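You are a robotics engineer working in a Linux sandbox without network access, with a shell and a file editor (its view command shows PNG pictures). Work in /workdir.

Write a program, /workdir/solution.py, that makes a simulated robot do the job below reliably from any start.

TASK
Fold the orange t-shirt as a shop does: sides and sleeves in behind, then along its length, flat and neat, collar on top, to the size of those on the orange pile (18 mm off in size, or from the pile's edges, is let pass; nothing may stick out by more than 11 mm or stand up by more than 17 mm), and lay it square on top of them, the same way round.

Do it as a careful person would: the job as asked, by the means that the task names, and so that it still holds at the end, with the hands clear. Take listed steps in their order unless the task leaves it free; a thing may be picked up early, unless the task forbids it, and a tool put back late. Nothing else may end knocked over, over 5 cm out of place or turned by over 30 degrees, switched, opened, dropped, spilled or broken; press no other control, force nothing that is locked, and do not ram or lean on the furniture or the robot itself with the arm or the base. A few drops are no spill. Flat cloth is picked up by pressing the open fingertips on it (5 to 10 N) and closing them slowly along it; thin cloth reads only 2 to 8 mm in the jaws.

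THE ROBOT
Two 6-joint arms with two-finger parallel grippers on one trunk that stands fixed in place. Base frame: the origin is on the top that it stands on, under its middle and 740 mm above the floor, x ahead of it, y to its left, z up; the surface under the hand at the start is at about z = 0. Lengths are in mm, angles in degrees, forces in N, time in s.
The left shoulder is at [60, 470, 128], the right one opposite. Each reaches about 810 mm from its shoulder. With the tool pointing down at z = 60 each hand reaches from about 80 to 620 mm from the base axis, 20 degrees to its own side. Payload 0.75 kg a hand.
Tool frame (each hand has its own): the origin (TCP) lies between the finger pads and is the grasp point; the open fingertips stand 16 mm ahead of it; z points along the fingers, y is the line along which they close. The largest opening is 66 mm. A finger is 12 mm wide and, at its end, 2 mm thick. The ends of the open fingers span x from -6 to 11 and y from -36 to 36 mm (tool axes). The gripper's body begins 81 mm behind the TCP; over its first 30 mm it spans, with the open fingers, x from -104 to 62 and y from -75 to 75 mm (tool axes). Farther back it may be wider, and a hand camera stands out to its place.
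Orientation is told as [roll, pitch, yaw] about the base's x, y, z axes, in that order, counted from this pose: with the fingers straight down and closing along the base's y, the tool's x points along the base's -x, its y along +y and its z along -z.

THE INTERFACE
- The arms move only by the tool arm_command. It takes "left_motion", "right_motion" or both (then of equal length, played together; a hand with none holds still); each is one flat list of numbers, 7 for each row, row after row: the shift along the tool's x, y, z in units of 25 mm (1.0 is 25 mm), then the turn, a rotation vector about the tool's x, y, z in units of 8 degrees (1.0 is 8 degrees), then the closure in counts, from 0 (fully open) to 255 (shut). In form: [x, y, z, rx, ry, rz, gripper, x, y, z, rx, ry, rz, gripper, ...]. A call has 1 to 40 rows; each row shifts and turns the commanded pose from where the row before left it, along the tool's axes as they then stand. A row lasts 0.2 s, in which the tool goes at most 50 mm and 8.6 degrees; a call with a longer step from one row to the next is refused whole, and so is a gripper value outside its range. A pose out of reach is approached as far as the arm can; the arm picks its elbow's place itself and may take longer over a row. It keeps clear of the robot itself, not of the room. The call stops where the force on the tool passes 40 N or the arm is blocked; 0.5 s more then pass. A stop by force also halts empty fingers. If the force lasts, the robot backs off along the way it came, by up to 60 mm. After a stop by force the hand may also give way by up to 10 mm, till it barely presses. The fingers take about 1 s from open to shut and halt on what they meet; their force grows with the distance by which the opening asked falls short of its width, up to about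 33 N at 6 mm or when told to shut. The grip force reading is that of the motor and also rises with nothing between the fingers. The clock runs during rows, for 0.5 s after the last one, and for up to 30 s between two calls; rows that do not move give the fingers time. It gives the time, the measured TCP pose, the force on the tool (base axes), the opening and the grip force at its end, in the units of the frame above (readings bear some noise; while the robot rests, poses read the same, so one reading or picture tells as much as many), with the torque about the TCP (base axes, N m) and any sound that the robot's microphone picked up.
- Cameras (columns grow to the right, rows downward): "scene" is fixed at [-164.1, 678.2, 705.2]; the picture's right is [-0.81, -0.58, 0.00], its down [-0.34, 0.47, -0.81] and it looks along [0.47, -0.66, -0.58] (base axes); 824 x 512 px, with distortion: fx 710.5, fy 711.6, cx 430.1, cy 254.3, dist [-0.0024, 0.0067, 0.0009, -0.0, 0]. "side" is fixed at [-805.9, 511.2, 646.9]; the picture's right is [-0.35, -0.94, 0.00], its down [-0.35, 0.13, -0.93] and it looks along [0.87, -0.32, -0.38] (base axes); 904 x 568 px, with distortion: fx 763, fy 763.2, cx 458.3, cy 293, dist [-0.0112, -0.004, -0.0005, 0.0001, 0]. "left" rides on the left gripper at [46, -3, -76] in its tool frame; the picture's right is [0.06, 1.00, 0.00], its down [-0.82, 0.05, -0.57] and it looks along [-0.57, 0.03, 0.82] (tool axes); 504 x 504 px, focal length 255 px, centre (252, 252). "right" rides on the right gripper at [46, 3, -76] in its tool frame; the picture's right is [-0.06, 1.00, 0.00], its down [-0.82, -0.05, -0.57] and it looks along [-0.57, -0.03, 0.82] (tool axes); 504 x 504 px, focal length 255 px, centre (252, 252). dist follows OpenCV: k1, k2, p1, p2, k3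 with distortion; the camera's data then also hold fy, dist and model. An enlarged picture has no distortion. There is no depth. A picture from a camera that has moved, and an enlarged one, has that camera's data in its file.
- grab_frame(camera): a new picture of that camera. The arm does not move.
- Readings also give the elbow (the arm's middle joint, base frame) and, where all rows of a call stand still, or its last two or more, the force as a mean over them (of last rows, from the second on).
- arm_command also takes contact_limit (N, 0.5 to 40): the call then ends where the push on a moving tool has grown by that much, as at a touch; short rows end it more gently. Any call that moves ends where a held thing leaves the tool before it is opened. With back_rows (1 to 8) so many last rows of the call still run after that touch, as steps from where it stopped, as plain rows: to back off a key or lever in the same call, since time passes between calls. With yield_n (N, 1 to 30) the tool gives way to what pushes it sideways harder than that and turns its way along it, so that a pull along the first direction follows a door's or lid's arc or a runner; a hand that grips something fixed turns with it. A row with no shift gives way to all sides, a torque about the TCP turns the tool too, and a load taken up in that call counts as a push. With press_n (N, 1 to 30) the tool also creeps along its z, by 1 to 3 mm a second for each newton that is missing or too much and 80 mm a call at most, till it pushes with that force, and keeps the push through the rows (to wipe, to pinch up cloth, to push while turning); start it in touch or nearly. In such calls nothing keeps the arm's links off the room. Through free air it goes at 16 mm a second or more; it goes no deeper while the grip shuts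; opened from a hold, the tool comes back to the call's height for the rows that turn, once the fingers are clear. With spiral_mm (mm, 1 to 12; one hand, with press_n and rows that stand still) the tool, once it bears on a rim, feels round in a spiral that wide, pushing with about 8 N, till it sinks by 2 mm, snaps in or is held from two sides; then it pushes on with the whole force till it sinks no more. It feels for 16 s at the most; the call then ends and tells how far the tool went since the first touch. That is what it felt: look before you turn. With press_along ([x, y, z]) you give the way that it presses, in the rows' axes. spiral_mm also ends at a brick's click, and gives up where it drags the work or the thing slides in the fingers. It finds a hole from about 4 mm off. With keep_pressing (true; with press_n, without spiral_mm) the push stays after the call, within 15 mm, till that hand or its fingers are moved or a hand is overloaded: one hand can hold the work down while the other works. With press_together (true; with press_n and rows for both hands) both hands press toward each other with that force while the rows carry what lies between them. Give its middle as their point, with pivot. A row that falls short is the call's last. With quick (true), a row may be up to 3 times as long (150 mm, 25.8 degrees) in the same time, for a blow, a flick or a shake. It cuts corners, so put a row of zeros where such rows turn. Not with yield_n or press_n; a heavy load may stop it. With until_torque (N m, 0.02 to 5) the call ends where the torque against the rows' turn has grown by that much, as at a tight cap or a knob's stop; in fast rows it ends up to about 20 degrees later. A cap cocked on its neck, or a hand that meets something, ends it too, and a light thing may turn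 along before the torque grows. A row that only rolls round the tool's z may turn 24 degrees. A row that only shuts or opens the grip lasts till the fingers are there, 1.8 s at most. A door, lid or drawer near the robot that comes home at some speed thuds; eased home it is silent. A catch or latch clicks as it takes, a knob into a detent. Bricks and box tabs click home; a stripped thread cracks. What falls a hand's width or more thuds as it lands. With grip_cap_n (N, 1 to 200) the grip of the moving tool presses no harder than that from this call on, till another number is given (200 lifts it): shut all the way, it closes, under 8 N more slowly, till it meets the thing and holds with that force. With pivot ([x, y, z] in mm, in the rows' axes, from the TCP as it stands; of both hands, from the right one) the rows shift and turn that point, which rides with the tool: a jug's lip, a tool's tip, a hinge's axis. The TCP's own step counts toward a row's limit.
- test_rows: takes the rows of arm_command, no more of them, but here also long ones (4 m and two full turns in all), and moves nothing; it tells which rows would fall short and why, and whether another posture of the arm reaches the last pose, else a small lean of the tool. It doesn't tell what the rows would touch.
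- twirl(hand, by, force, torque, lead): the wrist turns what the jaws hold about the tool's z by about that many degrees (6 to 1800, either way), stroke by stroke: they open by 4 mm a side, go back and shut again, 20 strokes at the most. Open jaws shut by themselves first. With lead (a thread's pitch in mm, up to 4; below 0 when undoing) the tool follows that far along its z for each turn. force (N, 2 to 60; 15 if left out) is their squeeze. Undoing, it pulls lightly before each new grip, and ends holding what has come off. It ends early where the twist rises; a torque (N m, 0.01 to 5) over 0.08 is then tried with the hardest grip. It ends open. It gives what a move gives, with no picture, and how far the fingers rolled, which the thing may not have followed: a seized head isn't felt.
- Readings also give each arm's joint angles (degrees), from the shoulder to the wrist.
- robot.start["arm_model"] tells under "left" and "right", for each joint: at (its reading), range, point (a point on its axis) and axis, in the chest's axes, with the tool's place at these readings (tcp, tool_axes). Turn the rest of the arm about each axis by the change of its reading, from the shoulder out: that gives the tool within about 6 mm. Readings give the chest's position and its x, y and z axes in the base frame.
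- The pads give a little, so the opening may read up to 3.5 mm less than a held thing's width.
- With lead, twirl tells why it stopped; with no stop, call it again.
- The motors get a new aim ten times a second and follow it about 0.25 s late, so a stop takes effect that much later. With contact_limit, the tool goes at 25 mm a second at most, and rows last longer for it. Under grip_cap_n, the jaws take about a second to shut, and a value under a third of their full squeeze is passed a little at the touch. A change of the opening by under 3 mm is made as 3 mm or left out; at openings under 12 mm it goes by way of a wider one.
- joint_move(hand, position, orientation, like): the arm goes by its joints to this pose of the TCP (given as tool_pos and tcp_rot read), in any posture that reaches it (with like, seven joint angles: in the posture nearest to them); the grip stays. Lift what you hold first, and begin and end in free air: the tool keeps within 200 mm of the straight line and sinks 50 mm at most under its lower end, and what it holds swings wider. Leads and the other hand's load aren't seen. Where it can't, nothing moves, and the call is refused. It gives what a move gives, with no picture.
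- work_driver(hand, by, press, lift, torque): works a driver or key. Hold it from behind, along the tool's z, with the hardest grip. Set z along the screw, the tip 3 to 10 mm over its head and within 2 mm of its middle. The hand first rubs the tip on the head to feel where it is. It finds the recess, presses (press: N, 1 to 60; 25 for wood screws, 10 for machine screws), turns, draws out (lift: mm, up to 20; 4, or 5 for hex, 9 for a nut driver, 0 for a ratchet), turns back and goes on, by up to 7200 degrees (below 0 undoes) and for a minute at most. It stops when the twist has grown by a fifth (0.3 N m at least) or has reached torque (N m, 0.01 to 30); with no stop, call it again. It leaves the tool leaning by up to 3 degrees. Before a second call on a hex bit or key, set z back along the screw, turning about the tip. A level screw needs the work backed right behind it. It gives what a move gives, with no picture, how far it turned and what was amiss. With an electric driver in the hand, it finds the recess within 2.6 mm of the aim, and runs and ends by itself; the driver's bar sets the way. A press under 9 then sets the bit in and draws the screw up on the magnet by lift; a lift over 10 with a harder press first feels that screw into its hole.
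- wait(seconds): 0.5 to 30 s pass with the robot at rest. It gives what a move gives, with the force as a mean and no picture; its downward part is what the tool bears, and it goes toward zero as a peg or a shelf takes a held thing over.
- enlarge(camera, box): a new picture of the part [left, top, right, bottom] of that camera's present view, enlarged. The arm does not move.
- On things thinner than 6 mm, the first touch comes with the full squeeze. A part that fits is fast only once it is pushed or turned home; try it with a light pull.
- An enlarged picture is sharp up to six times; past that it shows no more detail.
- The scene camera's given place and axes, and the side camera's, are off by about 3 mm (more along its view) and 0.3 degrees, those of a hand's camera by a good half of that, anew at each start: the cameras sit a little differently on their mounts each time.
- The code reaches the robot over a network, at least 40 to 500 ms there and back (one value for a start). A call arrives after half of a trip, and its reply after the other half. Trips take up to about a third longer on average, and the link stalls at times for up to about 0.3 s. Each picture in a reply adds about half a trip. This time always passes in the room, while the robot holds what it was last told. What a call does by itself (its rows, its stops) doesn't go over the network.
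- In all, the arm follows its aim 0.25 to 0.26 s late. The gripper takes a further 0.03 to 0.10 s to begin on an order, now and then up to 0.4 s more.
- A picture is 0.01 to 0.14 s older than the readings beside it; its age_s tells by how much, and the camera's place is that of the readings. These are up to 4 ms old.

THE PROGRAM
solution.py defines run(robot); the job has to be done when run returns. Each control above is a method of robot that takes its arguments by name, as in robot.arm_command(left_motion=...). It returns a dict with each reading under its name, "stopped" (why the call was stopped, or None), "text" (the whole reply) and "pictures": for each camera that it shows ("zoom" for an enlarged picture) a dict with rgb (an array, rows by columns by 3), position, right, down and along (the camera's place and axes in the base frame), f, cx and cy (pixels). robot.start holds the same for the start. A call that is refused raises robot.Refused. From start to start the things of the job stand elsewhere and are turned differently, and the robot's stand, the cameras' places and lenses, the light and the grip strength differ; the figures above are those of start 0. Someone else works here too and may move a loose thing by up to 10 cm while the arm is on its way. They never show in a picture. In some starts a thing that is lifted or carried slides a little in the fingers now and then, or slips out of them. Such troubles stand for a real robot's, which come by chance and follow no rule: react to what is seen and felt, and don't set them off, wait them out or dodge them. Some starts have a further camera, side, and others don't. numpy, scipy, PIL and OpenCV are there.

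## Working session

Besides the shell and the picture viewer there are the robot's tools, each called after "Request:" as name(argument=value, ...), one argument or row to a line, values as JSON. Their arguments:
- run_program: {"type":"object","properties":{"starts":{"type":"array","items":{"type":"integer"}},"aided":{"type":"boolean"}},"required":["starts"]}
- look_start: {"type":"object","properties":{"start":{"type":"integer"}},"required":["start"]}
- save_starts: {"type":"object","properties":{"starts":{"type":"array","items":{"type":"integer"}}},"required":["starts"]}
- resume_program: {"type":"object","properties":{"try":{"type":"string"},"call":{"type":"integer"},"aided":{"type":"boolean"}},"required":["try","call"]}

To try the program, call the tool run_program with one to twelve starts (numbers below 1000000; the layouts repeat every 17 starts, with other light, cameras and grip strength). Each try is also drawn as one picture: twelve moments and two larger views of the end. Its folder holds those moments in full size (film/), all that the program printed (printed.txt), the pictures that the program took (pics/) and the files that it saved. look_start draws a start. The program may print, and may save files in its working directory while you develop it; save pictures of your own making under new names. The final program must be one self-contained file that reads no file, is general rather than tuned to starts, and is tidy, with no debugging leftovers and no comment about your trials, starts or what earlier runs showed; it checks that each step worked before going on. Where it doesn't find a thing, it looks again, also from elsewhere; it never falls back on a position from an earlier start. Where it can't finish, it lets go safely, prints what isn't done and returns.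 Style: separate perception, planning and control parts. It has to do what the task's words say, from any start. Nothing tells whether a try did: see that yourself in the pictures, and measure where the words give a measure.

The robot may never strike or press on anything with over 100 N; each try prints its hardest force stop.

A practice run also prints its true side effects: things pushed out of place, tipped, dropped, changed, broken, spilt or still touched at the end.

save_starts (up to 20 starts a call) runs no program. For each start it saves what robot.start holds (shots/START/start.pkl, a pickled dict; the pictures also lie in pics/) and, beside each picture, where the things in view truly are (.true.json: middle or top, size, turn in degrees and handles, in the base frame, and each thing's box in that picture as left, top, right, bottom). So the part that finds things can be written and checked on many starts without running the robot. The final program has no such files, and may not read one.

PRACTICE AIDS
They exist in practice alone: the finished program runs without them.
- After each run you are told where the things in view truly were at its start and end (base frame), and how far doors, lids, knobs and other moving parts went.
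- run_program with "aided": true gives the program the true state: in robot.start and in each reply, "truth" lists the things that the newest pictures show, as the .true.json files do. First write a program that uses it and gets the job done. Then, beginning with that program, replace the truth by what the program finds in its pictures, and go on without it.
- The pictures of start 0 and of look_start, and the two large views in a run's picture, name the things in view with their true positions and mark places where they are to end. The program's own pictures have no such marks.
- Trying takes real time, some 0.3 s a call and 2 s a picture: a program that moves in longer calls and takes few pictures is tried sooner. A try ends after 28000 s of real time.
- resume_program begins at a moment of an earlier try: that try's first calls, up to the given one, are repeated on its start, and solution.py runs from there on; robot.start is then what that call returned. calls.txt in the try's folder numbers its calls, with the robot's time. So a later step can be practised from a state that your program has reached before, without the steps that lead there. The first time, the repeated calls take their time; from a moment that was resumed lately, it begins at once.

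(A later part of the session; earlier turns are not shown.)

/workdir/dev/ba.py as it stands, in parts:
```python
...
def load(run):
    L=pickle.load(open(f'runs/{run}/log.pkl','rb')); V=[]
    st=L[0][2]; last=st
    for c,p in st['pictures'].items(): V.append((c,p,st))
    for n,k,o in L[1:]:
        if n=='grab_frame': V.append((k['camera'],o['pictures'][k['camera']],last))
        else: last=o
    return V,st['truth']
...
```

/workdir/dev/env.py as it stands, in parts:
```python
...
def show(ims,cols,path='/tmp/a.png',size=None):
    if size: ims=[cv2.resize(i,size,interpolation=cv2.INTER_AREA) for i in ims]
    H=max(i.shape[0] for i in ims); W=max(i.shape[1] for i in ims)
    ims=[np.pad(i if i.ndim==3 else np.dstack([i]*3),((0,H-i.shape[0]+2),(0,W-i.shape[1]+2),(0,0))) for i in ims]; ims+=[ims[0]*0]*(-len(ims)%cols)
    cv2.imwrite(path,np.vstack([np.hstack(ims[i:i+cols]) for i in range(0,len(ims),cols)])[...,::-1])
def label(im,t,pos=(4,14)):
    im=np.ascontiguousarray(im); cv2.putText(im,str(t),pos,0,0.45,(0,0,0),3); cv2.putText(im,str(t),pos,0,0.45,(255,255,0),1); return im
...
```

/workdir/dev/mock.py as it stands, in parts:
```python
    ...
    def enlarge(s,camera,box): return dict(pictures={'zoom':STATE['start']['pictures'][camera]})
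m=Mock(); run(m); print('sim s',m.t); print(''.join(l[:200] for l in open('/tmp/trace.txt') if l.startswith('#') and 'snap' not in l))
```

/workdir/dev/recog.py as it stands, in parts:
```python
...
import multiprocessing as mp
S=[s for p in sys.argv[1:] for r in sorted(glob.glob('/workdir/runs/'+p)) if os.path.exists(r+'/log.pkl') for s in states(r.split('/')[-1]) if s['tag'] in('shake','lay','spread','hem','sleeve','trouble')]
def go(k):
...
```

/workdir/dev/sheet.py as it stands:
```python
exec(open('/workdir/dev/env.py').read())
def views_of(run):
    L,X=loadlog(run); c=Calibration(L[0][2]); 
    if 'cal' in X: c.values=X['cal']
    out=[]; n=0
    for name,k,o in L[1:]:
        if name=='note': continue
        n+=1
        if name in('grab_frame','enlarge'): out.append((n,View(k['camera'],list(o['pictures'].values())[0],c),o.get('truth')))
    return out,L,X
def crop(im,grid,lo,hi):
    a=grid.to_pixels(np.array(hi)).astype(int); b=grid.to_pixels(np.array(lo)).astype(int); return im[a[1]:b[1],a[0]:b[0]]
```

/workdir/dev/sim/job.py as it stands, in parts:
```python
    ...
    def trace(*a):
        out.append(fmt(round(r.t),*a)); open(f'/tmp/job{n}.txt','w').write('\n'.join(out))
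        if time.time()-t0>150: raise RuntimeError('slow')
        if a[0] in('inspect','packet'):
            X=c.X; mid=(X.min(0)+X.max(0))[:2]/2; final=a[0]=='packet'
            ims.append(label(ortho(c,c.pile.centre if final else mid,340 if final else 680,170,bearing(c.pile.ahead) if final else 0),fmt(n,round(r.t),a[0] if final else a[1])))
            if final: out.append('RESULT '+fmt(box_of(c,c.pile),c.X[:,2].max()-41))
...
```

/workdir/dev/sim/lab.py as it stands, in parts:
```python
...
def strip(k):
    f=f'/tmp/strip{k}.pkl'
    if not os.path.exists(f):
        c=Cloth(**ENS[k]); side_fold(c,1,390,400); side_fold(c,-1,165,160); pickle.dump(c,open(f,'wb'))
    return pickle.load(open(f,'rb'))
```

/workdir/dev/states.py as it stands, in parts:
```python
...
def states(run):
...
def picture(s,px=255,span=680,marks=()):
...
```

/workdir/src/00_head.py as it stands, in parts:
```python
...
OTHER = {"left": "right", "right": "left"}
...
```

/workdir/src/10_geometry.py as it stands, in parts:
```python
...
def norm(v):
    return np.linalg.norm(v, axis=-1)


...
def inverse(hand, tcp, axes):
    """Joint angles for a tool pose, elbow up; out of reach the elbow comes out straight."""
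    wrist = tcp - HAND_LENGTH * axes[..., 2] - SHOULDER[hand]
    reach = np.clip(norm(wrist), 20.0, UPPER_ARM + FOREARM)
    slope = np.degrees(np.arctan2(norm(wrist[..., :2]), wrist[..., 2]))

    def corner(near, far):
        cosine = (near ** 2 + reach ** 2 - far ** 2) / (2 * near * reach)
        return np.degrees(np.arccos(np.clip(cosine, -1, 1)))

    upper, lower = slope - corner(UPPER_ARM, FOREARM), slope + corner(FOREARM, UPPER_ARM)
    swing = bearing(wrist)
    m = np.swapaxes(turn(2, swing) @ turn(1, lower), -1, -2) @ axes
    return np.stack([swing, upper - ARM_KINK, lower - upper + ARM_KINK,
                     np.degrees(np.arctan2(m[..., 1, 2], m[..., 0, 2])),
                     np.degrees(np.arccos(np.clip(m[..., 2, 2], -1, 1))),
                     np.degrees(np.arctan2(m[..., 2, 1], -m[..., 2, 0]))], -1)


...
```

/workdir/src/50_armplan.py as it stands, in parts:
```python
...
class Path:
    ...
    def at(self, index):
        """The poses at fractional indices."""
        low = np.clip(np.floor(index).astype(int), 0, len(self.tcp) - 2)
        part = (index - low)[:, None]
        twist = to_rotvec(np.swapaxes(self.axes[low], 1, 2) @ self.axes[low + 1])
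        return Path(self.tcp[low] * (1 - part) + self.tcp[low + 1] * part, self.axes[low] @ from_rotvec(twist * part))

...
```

View /tmp/a.png

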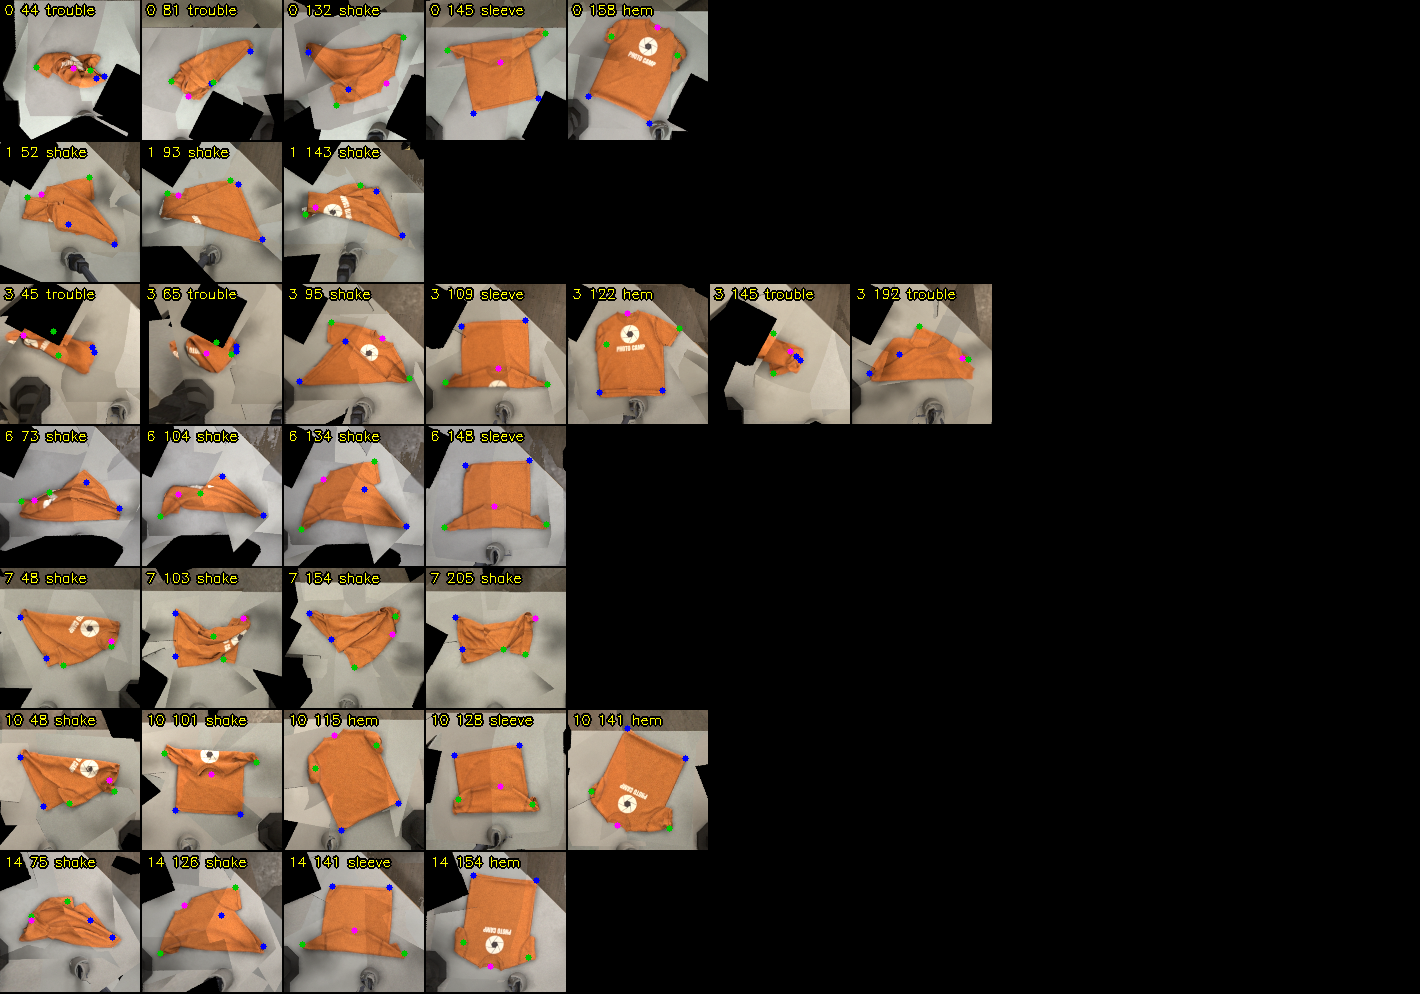

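```bash
cd /workdir && cat > dev/tr.py <<'EOF'
# usage: tr.py run [skip-regex] : the notes of a trace, with times
import sys,re,glob
skip=sys.argv[2] if len(sys.argv)>2 else 'truth|zoom|lay plan|tuck plan|calib'
for d in sorted(glob.glob('/workdir/runs/'+sys.argv[1])):
    print('==',d[-12:]); t=0
    for l in open(d+'/trace.txt'):
        m=re.search(r' t=([\d.]+)',l)
        if m and not l.startswith('#'):
            t=float(m[1])
            if 'STOP' in l or 'out of reach' in l: print(f'{t:.0f} !!',re.sub(r'F\[.*?\]','',l)[:230].strip())
        elif l.startswith('#') and not re.match('# p?('+skip+')',l): print(f'{t:.0f}',re.sub(r'\.\d\b','',l[2:]).replace(', ',',').strip()[:170])
EOF
for s in 0 1 3 7; do python3 dev/tr.py 019_start$s; done
```

```text
== s/019_start0
0 {'time': 340}
25 pile [121,-215] -27 [-10,5] 36
25 seen   None
25 options []
42 pinched left [-0,2,-3] 6 [-22,3] 8
52 tail 1
61 pinched right [2,-3,-0] 1 [0,3] 10
61 span 418
74 !! 34 arm_command rows=30 t=74.5 real=64 {} r:[262.2, 25.2, 528.8]  g0.0 STOP stopped in row 14 (right hand): the held thing left the tool; the commanded pose is now the measured one ['stopped in row 14 (right hand): the held thing l
78 trouble the right hand holds no cloth
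89 inspect trouble 4
89 seen   None
89 options []
103 pinched left [-1,1,-2] 7 [0,0] 10
113 tail 1
121 pinched right [0,-3,-0] 2 [-2,-3] 11
121 span 465
135 tail 1
146 pinched left [1,3,-2] 2 [0,0] 12
146 span 408
152 !! 69 arm_command rows=30 t=152.2 real=65 {} l:[331.8, 13.3, 109.0]  g2.7 STOP stopped in row 5 (left hand): the force on the tool passed its limit at 40 N (the readings are from after the stop); the commanded pose is now the measure
152 trouble the arms were stopped on their way
168 inspect trouble 6
168 seen   None
168 options []
182 pinched right [0,-3,0] 4 [-0,-3] 10
192 tail 1
200 !! 92 arm_command rows=5 t=199.5 real=24 {} l:[371.8, 36.5, 18.8]  g8.4 STOP stopped in row 3 (left hand): the held thing left the tool; the commanded pose is now the measured one ['stops so far: 1, the hardest at 40 N', 'stopped in
201 pinched left [0,6,-4] 3 [0,0] 12
201 span 422
215 tail 1
228 pinched right [1,-4,-1] 6 [-0,7] 11
228 span 419
242 tail 1
250 pinched left [-0,2,-1] 3 [0,0] 12
250 span 397
264 tail 1
272 pinched right [-0,-1,-0] 3 [-5,-5] 9
272 shake 454 [482,128] 7
288 inspect shake 4
288 seen collar  None
288 options [(71,False,'l'),(48,False,'r'),(46,False,'l'),(70,False,'r')]
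288 lay sleeve left [[167,209,0],[487,-88,0]] [450,80] 7
306 pinched left [-0,1,-2] 4 [-5,4] 12 right [0,-6,-0] 7 [0,0] 10
311 placed left [519,312,12] [5,2,-0] [0,0] -2 right [579,-114,17] [4,-12,-5] [12,0] -2
325 inspect sleeve 4
325 seen  hem 338 up
325 options [(16,True,'l'),(55,True,'r')]
325 lay hem left [[209,194,0],[282,-105,0]] [354,112] -22
346 pinched left [0,2,-2] 7 [0,0] 11 right [1,-3,-0] 3 [0,0] 12
354 placed left [217,339,11] [-1,1,-4] [-4,0] -2 right [95,54,11] [-0,-6,-4] [-27,15] -0
368 inspect hem 4
368 gave up the shirt could not be spread and folded
== s/019_start1
0 {'time': 340,'strip': (200,0.035)}
23 pile [519,236] 147 [-10,7] 34
23 seen   None
23 options []
37 pinched left [0,3,-7] 4 [-7,1] 15
46 tail 1
62 pinched right [0,-3,-3] 2 [-9,16] 9
62 span 357
77 tail 1
90 pinched left [3,3,-2] 7 [0,-7] 8
90 span 483
90 shake 483 [130,0] 165
110 inspect shake 4
110 seen collar  None
110 options []
126 pinched right [-1,2,-3] 6 [-27,-12] 8
135 tail 1
148 pinched left [4,3,-2] 8 [-4,6] 12
148 span 444
162 tail 1
170 pinched right [2,-1,-1] 3 [-0,3] 12
170 span 471
185 tail 1
197 pinched left [4,3,-3] 7 [-5,5] 11
197 span 502
197 shake 502 [130,0] 165
214 inspect shake 4
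214 seen   None
214 options []
228 pinched right [1,-1,-4] 8 [-24,-10] 9
238 tail 1
250 pinched left [3,2,-4] 7 [0,0] 14
250 span 469
264 tail 1
277 pinched right [1,-1,-1] 8 [0,0] 10
277 span 466
296 tail 1
303 pinched left [5,4,-2] 3 [0,-3] 13
303 span 452
318 tail 1
331 pinched right [3,-3,-1] 7 [0,0] 9
331 shake 472 [130,0] 165
352 inspect shake 4
352 gave up the shirt could not be spread and folded
== s/019_start3
0 {'time': 340}
22 pile [499,360] 152 [-11,7] 32
22 seen   None
22 options []
43 pinched left [1,2,-6] 7 [-11,0] 17
52 tail 1
65 pinched right [4,-3,-6] 0 [-2,29] 8
65 trouble the right hand holds no cloth
81 inspect trouble 6
81 seen   None
81 options []
96 pinched left [-3,-0,-6] 6 [-0,3] 15
106 tail 1
106 trouble the cloth is out of reach
120 inspect trouble 6
120 seen   None
120 options []
129 pinched left [-0,2,-0] 2 [-0,3] 9
139 tail 1
147 pinched right [2,-2,-2] 3 [-3,14] 8
147 span 500
161 tail 1
172 pinched left [-0,0,0] 6 [-3,-1] 9
172 span 526
172 shake 526 [130,48] 180
189 inspect shake 4
189 seen collar  None
189 options [(53,False,'l'),(79,False,'r'),(82,False,'l'),(47,False,'r')]
189 lay sleeve right [[147,-203,0],[414,164,0]] [226,48] 180
207 pinched right [2,0,-2] 7 [-7,-8] 8 left [-0,0,-0] 6 [1,3] 11
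213 placed right [127,-184,11] [-6,1,0] [-12,7] 1 left [126,279,14] [-5,-0,-2] [-5,0] 0
227 inspect sleeve 4
227 seen  hem 329
227 options [(25,True,'l'),(79,True,'r')]
227 lay hem left [[422,199,0],[448,-99,0]] [290,32] 0
247 pinched left [0,3,-0] 8 [0,0] 11 right [0,-1,-0] 4 [0,0] 12
254 placed left [79,188,12] [-4,0,-5] [-19,-12] 1 right [81,-125,7] [-6,0,-0] [-27,7] 0
264 inspect hem 4
264 flat [-38,6] 0 0
264 seen collar hem 333 up flat
264 first options [(23,1,'l',False),(498,1,'l',True),(999,1,'r',False),(999,1,'r',True),(28,-1,'l',False),(441,-1,'l',True),(25,-1,'r',False),(476,-1,'r',True)]
264 first False left 1 [[436,137,0],[47,128,0]] [226,16] 120
282 pinched left [-1,-0,-0] 6 [0,0] 10 right [-1,-1,-10] 7 [-54,12] 9
286 !! 129 arm_command rows=39 t=285.8 real=43 {'quick': True} l:[442.1, 333.1, 289.3]  g3.5 r:[295.2, -44.4, 266.6]  g2.8 ['right hand out of reach, approached as far as the arm can: row 14 (row 14: joint 6 at its end (1 is at the shoul
287 !! 130 arm_command rows=25 t=286.6 real=10 {'quick': True} l:[429.4, 339.8, 304.1]  g3.5 r:[295.2, -44.2, 268.0]  g2.8 ['right hand out of reach, approached as far as the arm can: row 1 (row 1: joint 6 at its end (1 is at the shoulde
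288 trouble the robot refused a move
312 inspect trouble 4
312 seen   None
312 options []
326 pinched left [-4,-3,-4] 8 [3,0] 11
335 tail 1
345 pinched right [-8,-4,-7] 2 [-5,40] 8
345 span 289
359 tail 1
370 pinched left [-3,0,-0] 5 [-3,-0] 10
370 span 419
385 tail 1
399 pinched right [2,-1,-3] 1 [-17,-14] 8
399 span 497
399 shake 497 [130,48] 180
406 !! 179 arm_command rows=27 t=405.8 real=56 {} l:[157.9, 298.1, 49.8]  g2.1 r:[157.4, -201.3, 57.2]  g0.0 STOP stopped in row 27 (right hand): the held thing left the tool; the commanded pose is now the measured one ['stopped in row 2
406 trouble the right hand holds no cloth
423 inspect trouble 6
423 gave up the shirt could not be spread and folded
== s/019_start7
0 {'time': 340}
21 pile [344,417] 151 [-9,7] 37
21 seen   None
21 options []
32 pinched right [-1,-3,-2] 5 [-3,0] 12
41 tail 1
48 pinched left [3,3,-3] 2 [-2,-11] 11
48 span 397
62 tail 1
69 pinched right [-2,-0,-2] 3 [-9,-5] 12
69 span 491
69 shake 491 [482,-112] -7
90 inspect shake 4
90 seen   None
90 options []
99 pinched left [-1,3,-2] 3 [0,0] 12
108 tail 1
116 !! 59 arm_command rows=5 t=115.5 real=21 {} r:[313.1, -30.2, 21.7]  g17.6 STOP stopped in row 2 (right hand): the held thing left the tool; the commanded pose is now the measured one ['stopped in row 2 (right hand): the held thing le
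121 pinched right [-0,-3,-4] 6 [0,0] 12
121 span 470
135 tail 1
142 pinched left [5,6,-4] 3 [1,-22] 8
142 span 350
155 tail 1
164 pinched right [-6,-0,-2] 3 [2,2] 10
164 span 394
178 tail 1
192 pinched left [-9,1,-4] 7 [7,-21] 8
192 shake 335 [498,-64] -7
206 inspect shake 4
206 seen   None
206 options []
216 pinched left [0,4,-3] 3 [3,1] 10
226 tail 1
238 pinched right [3,-3,-5] 8 [-3,-1] 7
238 span 436
251 tail 1
258 pinched left [-7,0,-2] 2 [1,-15] 9
258 span 379
272 tail 1
279 pinched right [-4,-1,-3] 3 [0,0] 13
279 span 420
293 tail 1
301 pinched left [3,2,-2] 2 [2,-7] 7
301 shake 402 [482,-16] 0
320 inspect shake 4
320 seen   None
320 options []
329 !! 158 arm_command rows=5 t=328.7 real=11 {} l:[461.1, 191.6, 18.3]  g6.3 STOP stopped in row 3 (left hand): the held thing left the tool; the commanded pose is now the measured one ['stopped in row 3 (left hand): the held thing left
330 pinched left [-1,2,-2] 3 [1,3] 13
340 tail 1
347 pinched right [-5,0,-3] 2 [3,2] 11
347 span 431
366 tail 1
373 pinched left [3,3,-2] 5 [0,-3] 12
373 span 417
386 tail 1
394 pinched right [1,-4,-4] 2 [7,8] 12
394 span 378
408 tail 1
416 pinched left [5,5,-4] 4 [1,-22] 8
416 shake 364 [482,0] 0
431 inspect shake 4
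431 gave up the shirt could not be spread and folded
```

```bash
cd /workdir && cat dev/packets.py; export OMP_NUM_THREADS=1; for s in 2 4 9 11 15; do python3 dev/tr.py 019_start$s 'zoom|lay plan|tuck plan|calib|tail|span|options' | awk '/first options/{f=1} f' | grep -v "^[0-9]* truth" | cut -c1-220; done
```

```text
# usage: packets.py px tags run-globs : top view and the enlarged pictures at these tags
exec(open('/workdir/dev/tops.py').read().split("if __name__")[0])
px=int(sys.argv[1]); tags=sys.argv[2].split(','); rows=[]
for run in [r.split('/')[-1] for p in sys.argv[3:] for r in sorted(glob.glob('/workdir/runs/'+p),key=lambda r:int(r.split('start')[1]))]:
    L,X=loadlog(run); c=Calibration(L[0][2]); c.values=X.get('cal',c.values); views=[]; zooms=[]; truth={}; m=4; n=0
    for name,k,o in L[1:]:
        n+=name!='note'
        if name=='grab_frame': views.append(View(k['camera'],list(o['pictures'].values())[0],c)); zooms=[]
        if name=='enlarge': zooms.append(o['pictures']['zoom']['rgb'])
        if name in('grab_frame','enlarge'):
            for t in o.get('truth') or []: truth[t['name'][:3]+str(t['centre'][2]>20 or t['name'][0]=='o')]=t
        if name=='note' and o.startswith(('inspect','pileat')): m=int(o.split()[-1])
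        if name=='note' and o.startswith('zoomed') and o.split()[1] in tags:
            tag=o.split()[1]; t=truth['oraTrue']; final=tag not in('first','strip'); p=truth.get('folTrue')
            if final: B=Box(np.array(p['centre'][:2]),heading(p['yaw']+90.),244.,215.); size=340.
            else: H=np.array(t['own_corners'][:2]).mean(0)[:2]; N=np.array(t['neck'][:2]); B=Box((H+N)/2+7*unit(N-H),unit(N-H),484.,215.); size=560.
            g=Grid((-size/2,-size/2),(size/2,size/2),size/px); P=at_height(B.point(*np.moveaxis(g.points(),-1,0)),52. if final else 8.)
            best=np.zeros(g.shape); im=np.zeros(g.shape+(3,),'u1')
            V_=views[-m:]; sc=[]
            for v in V_:
                q=v.project(P).astype('f4'); ok=cv2.remap(usable_pixels(v,None).astype('f4'),q,None,1)>0.9; s=v.position-at_height(B.centre,50.); w=ok*(ok.mean()**3*(s[2]/norm(s))**3+1e-6)
                im[w>best]=cv2.remap(v.rgb,q,None,cv2.INTER_CUBIC)[w>best]; best=np.maximum(best,w)
            im=np.clip(im*(215/np.percentile(im[...,0],85)),0,255).astype('u1')[:px,:px].copy()
            cv2.polylines(im,[g.to_pixels(B.local(B.corners())).round().astype(np.int32)],True,(0,255,255),1)
            for q,col in zip(t['own_corners']+[t['neck']],[(0,0,255)]*2+[(0,200,0)]*2+[(255,0,255)]): cv2.circle(im,tuple(g.to_pixels(B.local(np.array(q))).round().astype(int).tolist()),3,col,-1)
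            row=[label(im,f"{run.split('start')[1]} {n} {tag} z{t['top_z']}")]
            for z in (zooms+[im*0]*2)[:int(os.environ.get('Z',2))]:
                f=px/max(z.shape[:2]); z=cv2.resize(z,None,fx=f,fy=f,interpolation=cv2.INTER_AREA); row.append(np.clip(z*(215/max(np.percentile(z[...,0],85),1)),0,255).astype('u1'))
            rows+=row
k=int(os.environ.get('Z',2))+1; show(rows,1560//(px+2)//k*k)
178 first options [(999,1,'l',False),(999,1,'l',True),(999,1,'r',False),(999,1,'r',True),(21,-1,'l',False),(158,-1,'l',True),(60,-1,'r',False),(166,-1,'r',True)]
178 first False left -1 [[528,18,0],[105,17,0]] [482,-112] 82
193 pinched left [-2,-1,-2] 3 [26,-0] 8 right [0,-0,-2] 6 [-33,0] 7
201 placed left [594,75,13] [-0,1,1] [19,-7] -3 right [544,-348,13] [-1,-2,0] [0,0] -2
213 inspect first 4
213 half 108 -1 -236 218
213 regular 476 204 4 [0,-7]
213 second left [[417,90,0],[366,-333,0]] [487,-121] 83
227 pinched left [-0,2,1] 5 [0,0] 9 right [-0,-1,-1] 6 [-0,-3] 13
232 placed left [416,96,10] [1,-2,3] [7,-7] -7 right [364,-335,12] [1,-1,1] [0,0] -6
242 inspect strip 4
242 strip [210,194] [0,-5]
242 regular 480 201 2 [2,-10]
248 pileat [144,-214] 23 34 4
248 ptruth [143,-210,31] 26
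248 ptruth [156,-212,10] 23
248 drag plan 1 [135,180]
262 dragged [-2,1,5] 5
268 pileat [185,-3] 49 35 4
268 stack [[406,-106,0],[551,-122,0]] [478,-117] 83 [185,-3] 49
275 !! 129 arm_command rows=12 t=274.7 real=5 {'quick': True} l:[416.4, -74.0, 96.5]  g66.1 ['left hand out of reach, approached as far as the arm can: row 12 (row 12: the arm would meet the other arm; short by 36.0 mm a
276 !! 130 arm_command rows=4 t=275.6 real=1 {} l:[418.4, -74.6, 95.4]  g66.1 r:[545.2, -106.8, 67.5]  g66.1 STOP stopped in row 2 (left hand): the arm was blocked (arm near the other arm); the commanded pose is now the 
276 trouble the arms were stopped on their way
288 inspect trouble 4
288 ptruth [180,2,31] 53
288 ptruth [190,-2,10] 48
288 strip [212,195] [2,-3]
288 regular 483 203 2 [-2,-6]
288 stack [[407,-103,0],[553,-121,0]] [480,-115] 83 [185,-3] 49
295 !! 142 arm_command rows=8 t=294.6 real=3 {'quick': True} l:[407.6, -84.2, 85.5]  g66.1 ['left hand out of reach, approached as far as the arm can: row 8 (row 8: the arm would meet the other arm; short by 15.0 mm and 
303 pinched left [-8,1,-4] 8 [27,-11] 11 right [-4,0,-5] 6 [11,-1] 16
311 placed left [70,-26,63] [-2,1,0] [-42,-22] -1 right [183,-123,63] [0,0,0] [-7,15] -3
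328 packet 6 [-17,6] -1 61
328 ptruth [180,2,31] 53
328 ptruth [190,-2,10] 48
328 over [[-25,-11,-16,-8,-13,-18,-20,-25,-25,-16,-25],[-4,-1,1,3,4,3,3,1,-2,-8,-25],[-25,6,23,31,30,27,23,15,10,49,70],[-25,-10,-8,-5,-4,-2,0,-1,-1,-6,-25]]
328 ptruth [180,2,31] 53
328 ptruth [190,-2,10] 48
328 push plan [-187,-104] inf
328 home 214 26
170 first options [(22,1,'l',False),(359,1,'l',True),(55,1,'r',False),(349,1,'r',True),(79,-1,'l',False),(341,-1,'l',True),(67,-1,'r',False),(355,-1,'r',True)]
170 first False left 1 [[466,29,0],[76,101,0]] [226,-48] 120
189 pinched left [1,2,0] 8 [7,-1] 7 right [-11,-1,-4] 2 [-39,11] 8
199 placed left [61,76,12] [0,-1,1] [-34,-22] -0 right [250,-281,13] [1,-0,0] [7,7] -4
208 inspect first 4
208 half 90 0 -225 223
208 regular 460 200 12 [18,2]
208 second left [[197,174,0],[438,-178,0]] [239,-51] 122
220 pinched left [-0,-0,0] 3 [0,0] 9 right [-0,-2,-0] 2 [2,-3] 12
224 placed left [196,177,13] [-0,-0,0] [-7,-7] -0 right [442,-181,13] [-1,-1,0] [0,0] -3
239 inspect strip 4
239 strip [215,183] [-1,-2]
239 regular 467 197 15 [18,-4]
245 pileat [419,348] 122 34 4
245 ptruth [416,351,31] 122
245 ptruth [420,367,10] 120
245 drag plan 0 [-225,120]
259 dragged [-9,-9,9] 6
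266 pileat [447,102] 122 36 4
266 ptruth [446,106,31] 124
266 ptruth [451,123,10] 121
266 stack [[180,-84,0],[300,-7,0]] [242,-48] 122 [447,102] 122
279 pinched right [-0,-1,-3] 7 [-6,-4] 16 left [4,2,0] 6 [-12,-8] 9
287 placed right [435,-14,59] [0,0,4] [15,7] -5 left [555,61,62] [2,2,1] [5,-22] -6
309 packet 6 [1,-3] 18 66
309 ptruth [448,103,31] 124
309 ptruth [453,121,10] 121
309 over [[-25,-20,-13,-15,-25,-25,-25,-25,-4,-14,-25],[-25,-2,5,9,9,9,6,3,-2,-7,-11],[-25,-3,10,8,7,4,1,-4,-8,-13,-16],[-25,2,2,6,9,17,22,9,8,-8,-25]]
309 ptruth [448,103,31] 124
309 ptruth [453,121,10] 121
317 pushed [8,8,4] [2,1,4] [17,11] -1
327 packet 6 [2,-3] 7 67
327 ptruth [448,103,31] 124
327 ptruth [453,121,10] 121
327 over [[-25,-18,-10,-13,-18,-18,-18,-17,-8,-20,-25],[-25,-1,4,6,6,6,5,2,-1,-5,-9],[-25,-11,6,7,8,6,2,-1,0,-5,-17],[-25,1,5,7,13,18,25,14,7,-7,-25]]
327 ptruth [448,103,31] 124
327 ptruth [453,121,10] 121
327 push plan [221,-108] 131 right [143,-125]
337 pushed [-0,-1,-7] [-4,5,4] [10,47] -0
344 pileat [461,268] 130 67 4
344 ptruth [460,269,31] 132
344 ptruth [460,269,31] 132
344 push plan [87,-20] 92 left [57,-53]
353 pushed [7,10,7] [5,6,10] [1,21] -4
361 pileat [452,327] 128 67 4
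361 ptruth [452,327,31] 137
361 ptruth [452,332,10] 133
361 ptruth [452,327,31] 137
361 ptruth [452,332,10] 133
361 push plan [36,12] 12 left [37,2]
369 pushed [8,8,10] [-1,3,-0] [-13,16] -3
377 pileat [435,350] 131 68 4
377 ptruth [434,351,31] 135
377 ptruth [436,356,10] 131
377 ptruth [434,351,31] 135
377 ptruth [436,356,10] 131
377 home 15 8
219 first options [(16,1,'l',False),(240,1,'l',True),(25,1,'r',False),(259,1,'r',True),(999,-1,'l',False),(999,-1,'l',True),(999,-1,'r',False),(999,-1,'r',True)]
219 first False left 1 [[498,58,0],[105,-94,0]] [290,96] 52
231 pinched left [-2,1,-6] 3 [13,5] 12 right [1,-0,-2] 3 [-28,-8] 8
239 placed left [350,304,13] [-0,0,0] [7,-7] -6 right [76,-27,13] [-1,-0,1] [-34,14] -0
248 inspect first 4
248 ptruth [323,-436,31] 23
248 ptruth [336,-437,10] 20
248 ptruth [323,-436,31] 23
248 ptruth [336,-437,10] 20
248 half 104 -2 -239 221
248 regular 483 200 3 [-0,-3]
248 second left [[477,203,0],[221,-149,0]] [281,91] 52
262 pinched left [-2,3,-4] 6 [-2,-3] 12 right [-1,-0,-1] 3 [0,0] 10
267 placed left [479,203,14] [0,3,-0] [0,0] -4 right [221,-153,14] [-2,0,-0] [-7,7] 0
282 inspect strip 4
282 ptruth [323,-436,31] 23
282 ptruth [336,-437,10] 20
282 ptruth [323,-436,31] 23
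282 ptruth [336,-437,10] 20
282 strip [219,190] [2,4]
282 regular 483 203 2 [-0,-8]
288 pileat [318,-436] 21 40 4
288 drag plan 0 [135,150]
302 dragged [-6,8,4] 5
309 pileat [397,-255] 22 37 4
309 ptruth [399,-254,31] 24
309 ptruth [411,-258,10] 21
309 stack [[228,134,0],[345,44,0]] [285,87] 52 [397,-255] 22
326 pinched left [-1,1,-6] 6 [5,-4] 10 right [4,-5,-3] 6 [-14,11] 12
335 placed left [286,-219,62] [-2,0,1] [0,-45] 0 right [335,-356,60] [4,-3,3] [0,15] -7
352 packet 6 [-11,-10] -1 66
352 ptruth [399,-254,31] 24
352 ptruth [411,-258,10] 21
352 over [[-16,-12,-11,-13,-14,-15,-13,-7,-11,-10,-12],[-25,-7,-5,-2,-2,-1,-1,-2,-4,-5,-11],[-25,10,10,10,6,4,1,-4,-9,-8,-25],[-25,0,5,10,13,16,19,22,20,6,-25]]
352 ptruth [399,-254,31] 24
352 ptruth [411,-258,10] 21
359 pushed [4,-8,1] [2,0,15] [8,-20] -5
366 pushed [0,-9,3] [2,1,12] [-8,20] -4
376 packet 6 [-11,-7] 3 68
376 ptruth [398,-252,31] 25
376 ptruth [410,-257,10] 22
376 over [[-25,-11,-9,-13,-15,-15,-13,-6,-11,-11,-12],[-25,-5,-3,-2,-1,0,-1,-3,-5,-6,-14],[-25,13,14,11,9,6,3,-2,-6,-8,-25],[-25,-1,4,7,10,14,13,14,12,4,-25]]
376 ptruth [398,-252,31] 25
376 ptruth [410,-257,10] 22
376 push plan [-140,-139] 1 right [-140,-139]
385 pushed [5,-9,2] [-1,-6,6] [-8,-20] -3
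393 pileat [310,-427] 13 66 4
393 ptruth [312,-421,31] 16
393 ptruth [324,-416,10] 15
393 ptruth [312,-421,31] 16
393 ptruth [324,-416,10] 15
393 home 13 -7
274 first options [(45,1,'l',False),(201,1,'l',True),(24,1,'r',False),(203,1,'r',True),(54,-1,'l',False),(137,-1,'l',True),(47,-1,'r',False),(138,-1,'r',True)]
274 first False right 1 [[63,-63,0],[457,-96,0]] [402,-112] -135
289 pinched right [1,-0,-2] 3 [-37,2] 9 left [-6,-1,-11] 3 [39,-13] 9
297 placed right [329,-303,14] [-1,-0,-0] [-7,7] 0 left [620,-27,22] [-0,2,-8] [34,-27] -2
306 inspect first 4
306 ptruth [304,235,31] 162
306 ptruth [304,235,31] 162
306 half 105 -5 -219 233
306 regular 470 202 9 [10,-2]
306 second right [[190,-183,0],[505,103,0]] [414,-107] -138
322 pinched right [0,-1,-2] 8 [-2,-2] 11 left [-1,1,-4] 3 [0,0] 7
326 placed right [187,-185,13] [-0,-0,0] [0,0] 1 left [506,107,9] [1,-1,4] [7,-7] -5
337 inspect strip 4
337 ptruth [304,235,31] 162
337 ptruth [296,245,10] 160
337 ptruth [304,235,31] 162
337 ptruth [296,245,10] 160
337 strip [202,193] [-10,0]
337 regular 478 197 8 [1,-6]
344 pileat [302,242] 162 37 4
344 ptruth [304,235,31] 162
344 ptruth [296,245,10] 160
344 drag plan 0 [-30,15]
356 dragged [1,-3,3] 6
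363 pileat [327,219] 163 37 4
363 ptruth [327,213,31] 163
363 ptruth [317,225,10] 160
363 stack [[451,-164,0],[356,-59,0]] [406,-109] -137 [327,219] 163
373 pinched right [-1,-1,-3] 7 [-10,11] 16 left [-2,2,-7] 7 [7,-8] 13
382 placed right [394,124,64] [0,-0,0] [-0,37] -2 left [438,262,62] [-2,1,1] [-7,-15] -2
394 packet 6 [-1,-4] 0 72
394 over [[-16,-13,-7,-3,-11,-15,-16,-17,-7,-14,-20],[-25,-7,-4,-1,0,2,1,1,2,0,-25],[-25,2,10,8,6,5,2,-1,-4,-6,-25],[-12,-8,-6,-2,0,2,4,8,9,8,-25]]
401 pushed [-3,2,0] [3,0,11] [4,14] -3
409 pushed [-3,2,-0] [2,-0,4] [-6,-21] -3
420 packet 6 [-1,-5] -0 73
420 ptruth [328,214,31] 162
420 ptruth [317,227,10] 159
420 over [[-15,-14,-10,-8,-14,-19,-19,-19,-10,-13,-25],[-25,-8,-4,0,1,2,2,3,2,-1,-25],[-25,-3,12,6,3,1,-2,-5,-6,-8,-25],[-7,-6,-4,-3,0,3,5,8,12,8,-25]]
420 ptruth [328,214,31] 162
420 ptruth [317,227,10] 159
420 push plan [29,-15] 0 left [29,-15]
427 pushed [-1,3,0] [-7,-1,6] [-21,6] 2
435 pileat [310,229] 165 73 4
435 ptruth [312,223,31] 165
435 ptruth [307,232,10] 161
435 ptruth [312,223,31] 165
435 ptruth [307,232,10] 161
435 home 14 3
220 first options [(16,1,'l',False),(139,1,'l',True),(26,1,'r',False),(159,1,'r',True),(999,-1,'l',False),(999,-1,'l',True),(999,-1,'r',False),(999,-1,'r',True)]
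220 first False left 1 [[487,92,0],[99,-64,0]] [290,96] 52
233 pinched left [0,-0,2] 3 [0,0] 10 right [0,-0,-1] 3 [-29,-7] 10
241 placed left [341,307,12] [1,-0,1] [7,-7] -7 right [79,-29,12] [-0,1,1] [-34,14] -1
250 inspect first 4
250 ptruth [304,-410,31] 21
250 ptruth [317,-409,10] 18
250 ptruth [304,-410,31] 21
250 ptruth [317,-409,10] 18
250 half 103 -0 -233 217
250 regular 481 204 1 [9,4]
250 second left [[480,194,0],[226,-145,0]] [282,88] 52
259 pinched left [0,0,2] 3 [-2,-3] 9 right [-0,-0,-0] 2 [0,0] 8
264 placed left [483,195,13] [-1,2,0] [0,0] -4 right [224,-148,13] [-0,-0,0] [-7,7] 0
274 inspect strip 4
274 ptruth [304,-410,31] 21
274 ptruth [317,-409,10] 18
274 ptruth [304,-410,31] 21
274 ptruth [317,-409,10] 18
274 strip [211,181] [2,-17]
274 regular 484 194 4 [4,-0]
280 pileat [306,-409] 19 33 4
280 drag plan 0 [105,120]
293 dragged [-4,6,7] 6
300 pileat [369,-268] 22 32 4
300 ptruth [368,-269,31] 23
300 ptruth [378,-276,10] 20
300 stack [[238,131,0],[347,45,0]] [291,86] 51 [369,-268] 22
313 pinched left [-1,1,-3] 6 [5,-4] 14 right [3,-6,-0] 6 [-17,13] 11
322 placed left [261,-238,63] [-4,0,0] [-7,-52] 1 right [309,-368,61] [2,-1,2] [0,15] -6
340 packet 6 [-8,4] 14 67
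340 ptruth [368,-269,31] 23
340 ptruth [378,-276,10] 20
340 over [[-25,-13,-14,-7,-10,-17,-25,-17,-14,-15,-19],[-25,-6,2,3,4,4,2,2,0,-3,-5],[-25,4,16,13,7,2,-1,-7,-11,-13,-25],[-5,-4,-4,-1,2,3,6,8,9,3,-25]]
340 ptruth [368,-269,31] 23
340 ptruth [378,-276,10] 20
348 pushed [2,-7,2] [3,-1,13] [8,-20] -4
355 pushed [1,-9,3] [1,0,10] [-8,20] -4
364 packet 6 [-8,4] 7 66
364 ptruth [368,-270,31] 23
364 ptruth [378,-276,10] 20
364 over [[-25,-13,-11,-4,-10,-16,-20,-16,-14,-15,-17],[-25,-7,1,3,4,5,3,3,-1,-4,-6],[-25,2,16,12,6,2,-2,-7,-11,-13,-25],[-6,-3,-4,-1,3,3,4,7,6,4,-25]]
364 ptruth [368,-270,31] 23
364 ptruth [378,-276,10] 20
364 push plan [-112,-106] 0 right [-112,-106]
373 pushed [4,-6,4] [-0,-4,4] [-8,-20] -4
381 pileat [297,-400] 25 70 4
381 ptruth [297,-399,31] 17
381 ptruth [306,-395,10] 16
381 ptruth [297,-399,31] 17
381 ptruth [306,-395,10] 16
381 home 12 6
```

```bash
cd /workdir && export OMP_NUM_THREADS=1; Z=0 python3 dev/packets.py 308 first,strip,stacked 019_start2 019_start4 019_start9 019_start11 019_start15; cp /tmp/a.png /tmp/b.png; Z=2 python3 dev/packets.py 256 stacked 019_start4 019_start9 019_start11 019_start15
```

```text
(no output)
```

View /tmp/b.png

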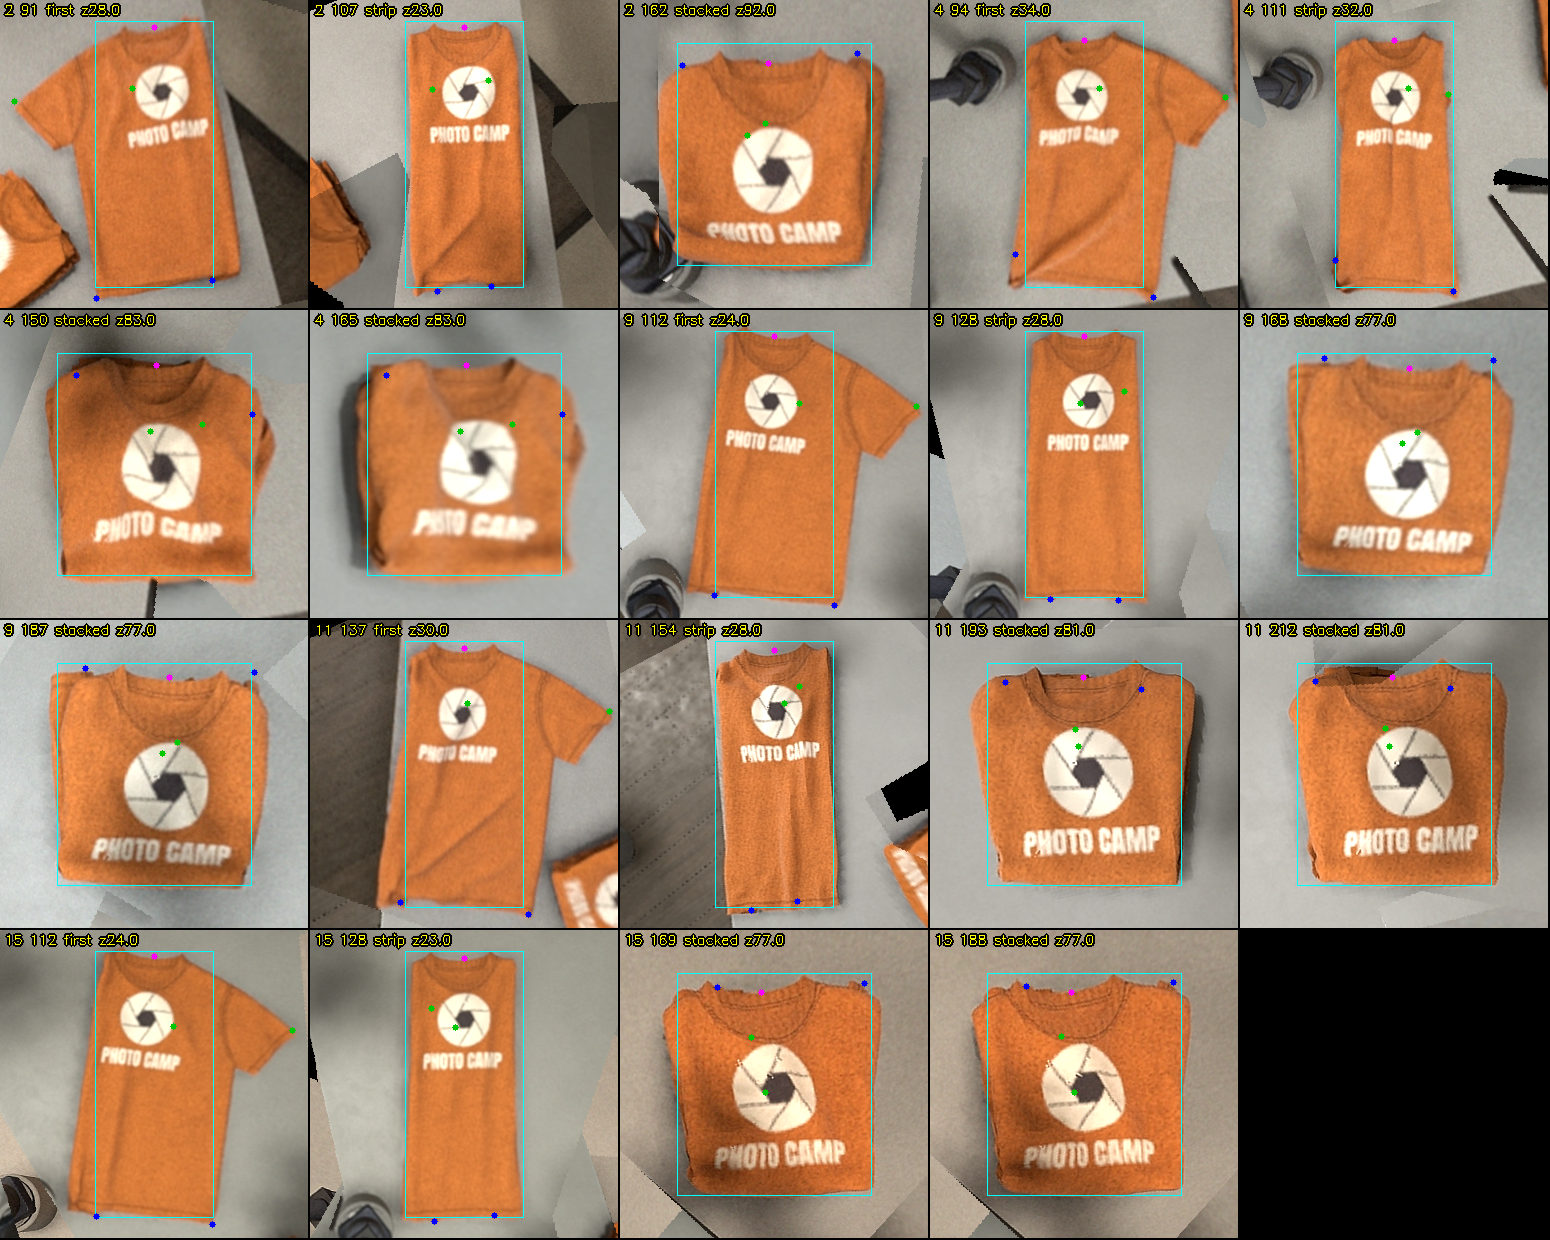

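View /tmp/a.png

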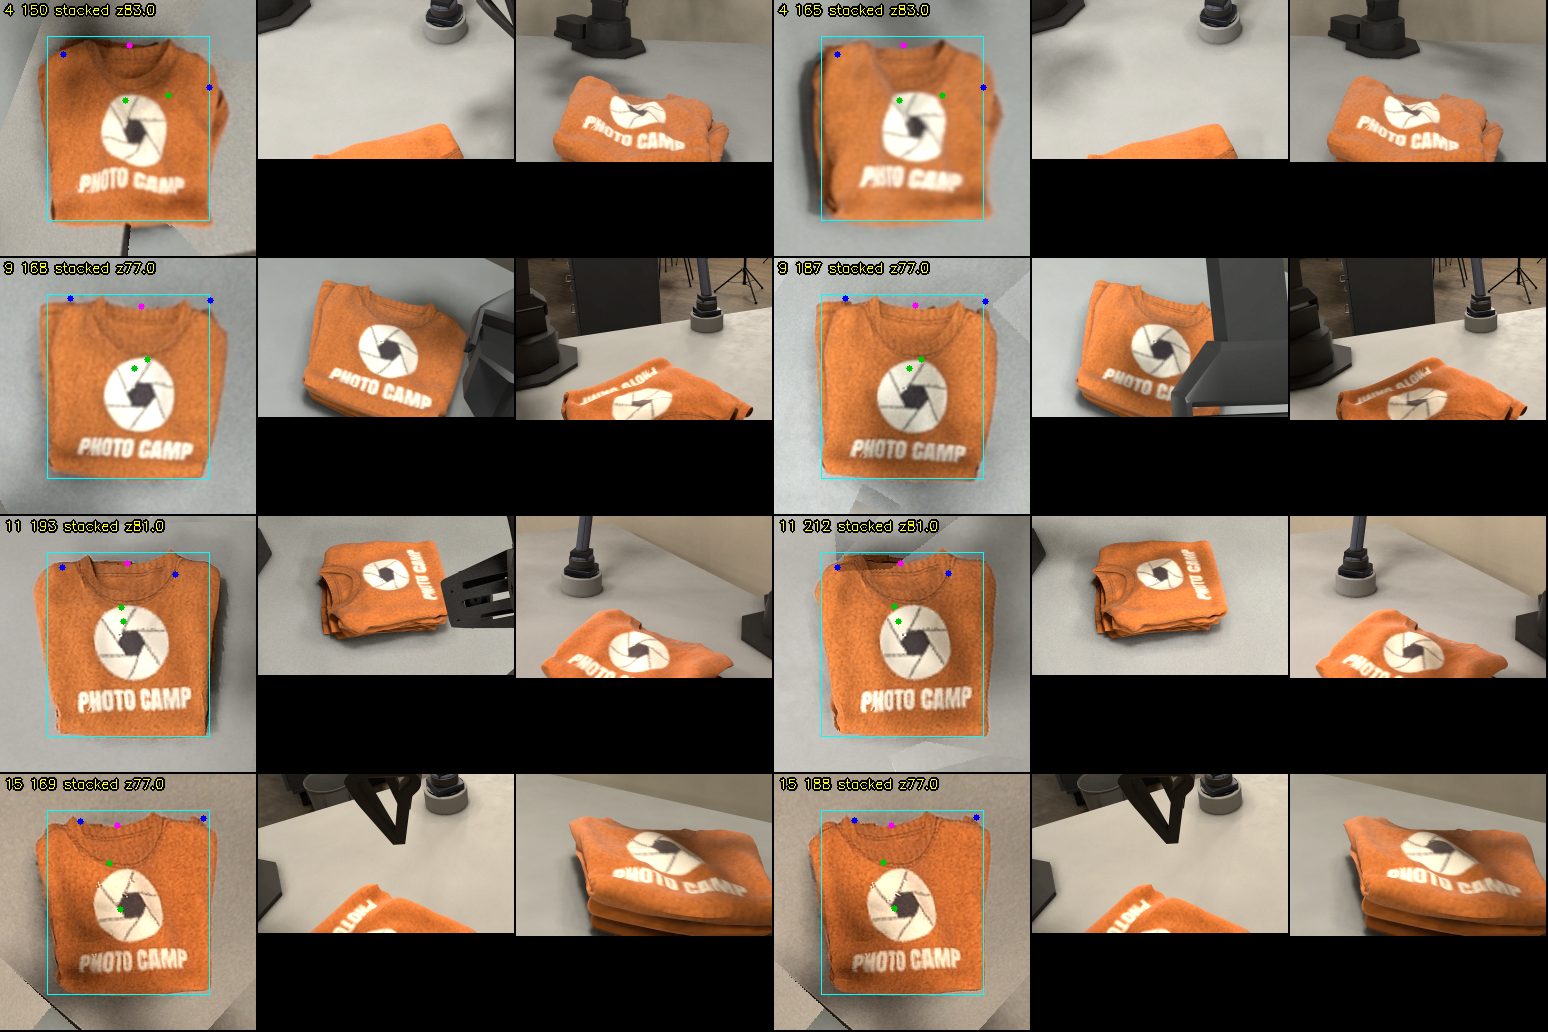

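```bash
cd /workdir && cat dev/tops.py; cat > dev/tails.py <<'EOF'
# usage: tails.py px run-globs : the drawn-out cloth with the tail pinch (white) and the holding hand (cyan)
exec(open('/workdir/dev/states.py').read()); import multiprocessing as mp, re
px=int(sys.argv[1]); runs=[r.split('/')[-1] for p in sys.argv[2:] for r in sorted(glob.glob('/workdir/runs/'+p),key=lambda r:int(r.split('start')[1]))]
def go(r):
    L,X=pickle.load(open(f'/workdir/runs/{r}/log.pkl','rb')); n=0; at={}; last=None; pend=None
    for name,k,o in L[1:]:
        n+=name!='note'
        if name=='arm_command': last=o
        if name=='note' and o.startswith('tail'): pend=n
        if name=='note' and o.startswith('pinched') and pend: at[pend]=(o.split()[1],last); pend=None
    out=[]
    for s in states(r):
        if s['top'].mask.sum()<100: continue
        marks=[]; t=''
        if s['call'] in at:
            h,o=at[s['call']]; a,b=(np.array(o[w+'_tool_pos'][:2]) for w in (h,OTHER[h])); marks=[(a,(255,255,255)),(b,(0,255,255))]; t=f"{norm(a-b):.0f} g{o[h+'_finger_gap']}"
        if s['tag'] in('tail','shake','trouble'): out.append(label(picture({**s,'run':r.split('start')[1]},px,640,marks),t,(4,px-6)))
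    return out
with mp.get_context('fork').Pool(2) as p: R=[r for r in p.map(go,runs,1) if r]
show(sum(R,[]),1560//(px+2))
EOF
OMP_NUM_THREADS=1 python3 dev/tails.py 192 019_start0 019_start1 019_start7 019_start6
```

```text
# usage: tops.py run-glob... : sheets of the top views at each inspect
exec(open('/workdir/dev/sheet.py').read())
def inspections(run):
    L,X=loadlog(run); c=Calibration(L[0][2])
    if 'cal' in X: c.values=X['cal']
    pile=Box(*[X['pile'][k] for k in('centre','ahead','length','width')]) if 'pile' in X else None
    views=[]; out=[]; n=0; truth=None
    for name,k,o in L[1:]:
        if name!='note':
            n+=1
            if name in('grab_frame','enlarge'): views.append(View(k['camera'],list(o['pictures'].values())[0],c)); truth=o.get('truth')
        elif o.startswith(('inspect','tail')):
            w=o.split(); m=int(w[-1]); out.append(dict(call=n,tag=w[-2],views=views[-m:],truth=truth,pile=pile))
    return out
def draw(i,lo=(0,-400),hi=(760,400),scale=1.0,withpile=False):
    top=TopView(i['views'],pile=None if withpile else i['pile']); im=top.rgb.copy()
    t=[t for t in i['truth'] or [] if t['name']=='orange t-shirt']
    if t:
        for p,col in zip(t[0]['own_corners']+[t[0]['neck']],[(0,0,255)]*2+[(0,200,0)]*2+[(255,0,255)]):
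            cv2.circle(im,tuple(top.grid.to_pixels(np.array(p)).round().astype(int).tolist()),4,col,-1)
    im=crop(im,top.grid,lo,hi)
    return cv2.resize(im,None,fx=scale,fy=scale,interpolation=cv2.INTER_AREA)
if __name__=='__main__':
    rows=[]
    for run in sys.argv[2:]:
        I=[i for i in inspections(run) if i['tag']!='tail']
        rows.append([label(draw(i,lo=(-20,-400),hi=(740,400),scale=float(sys.argv[1])),f"{run.split('start')[1]} {i['call']} {i['tag']}") for i in I])
    n=min(max(map(len,rows)),int(1560/(rows[0][0].shape[1]+2))); show([r[k] if k<len(r) else r[0]*0 for r in rows for k in range(-(-len(r)//n)*n)],n)
```

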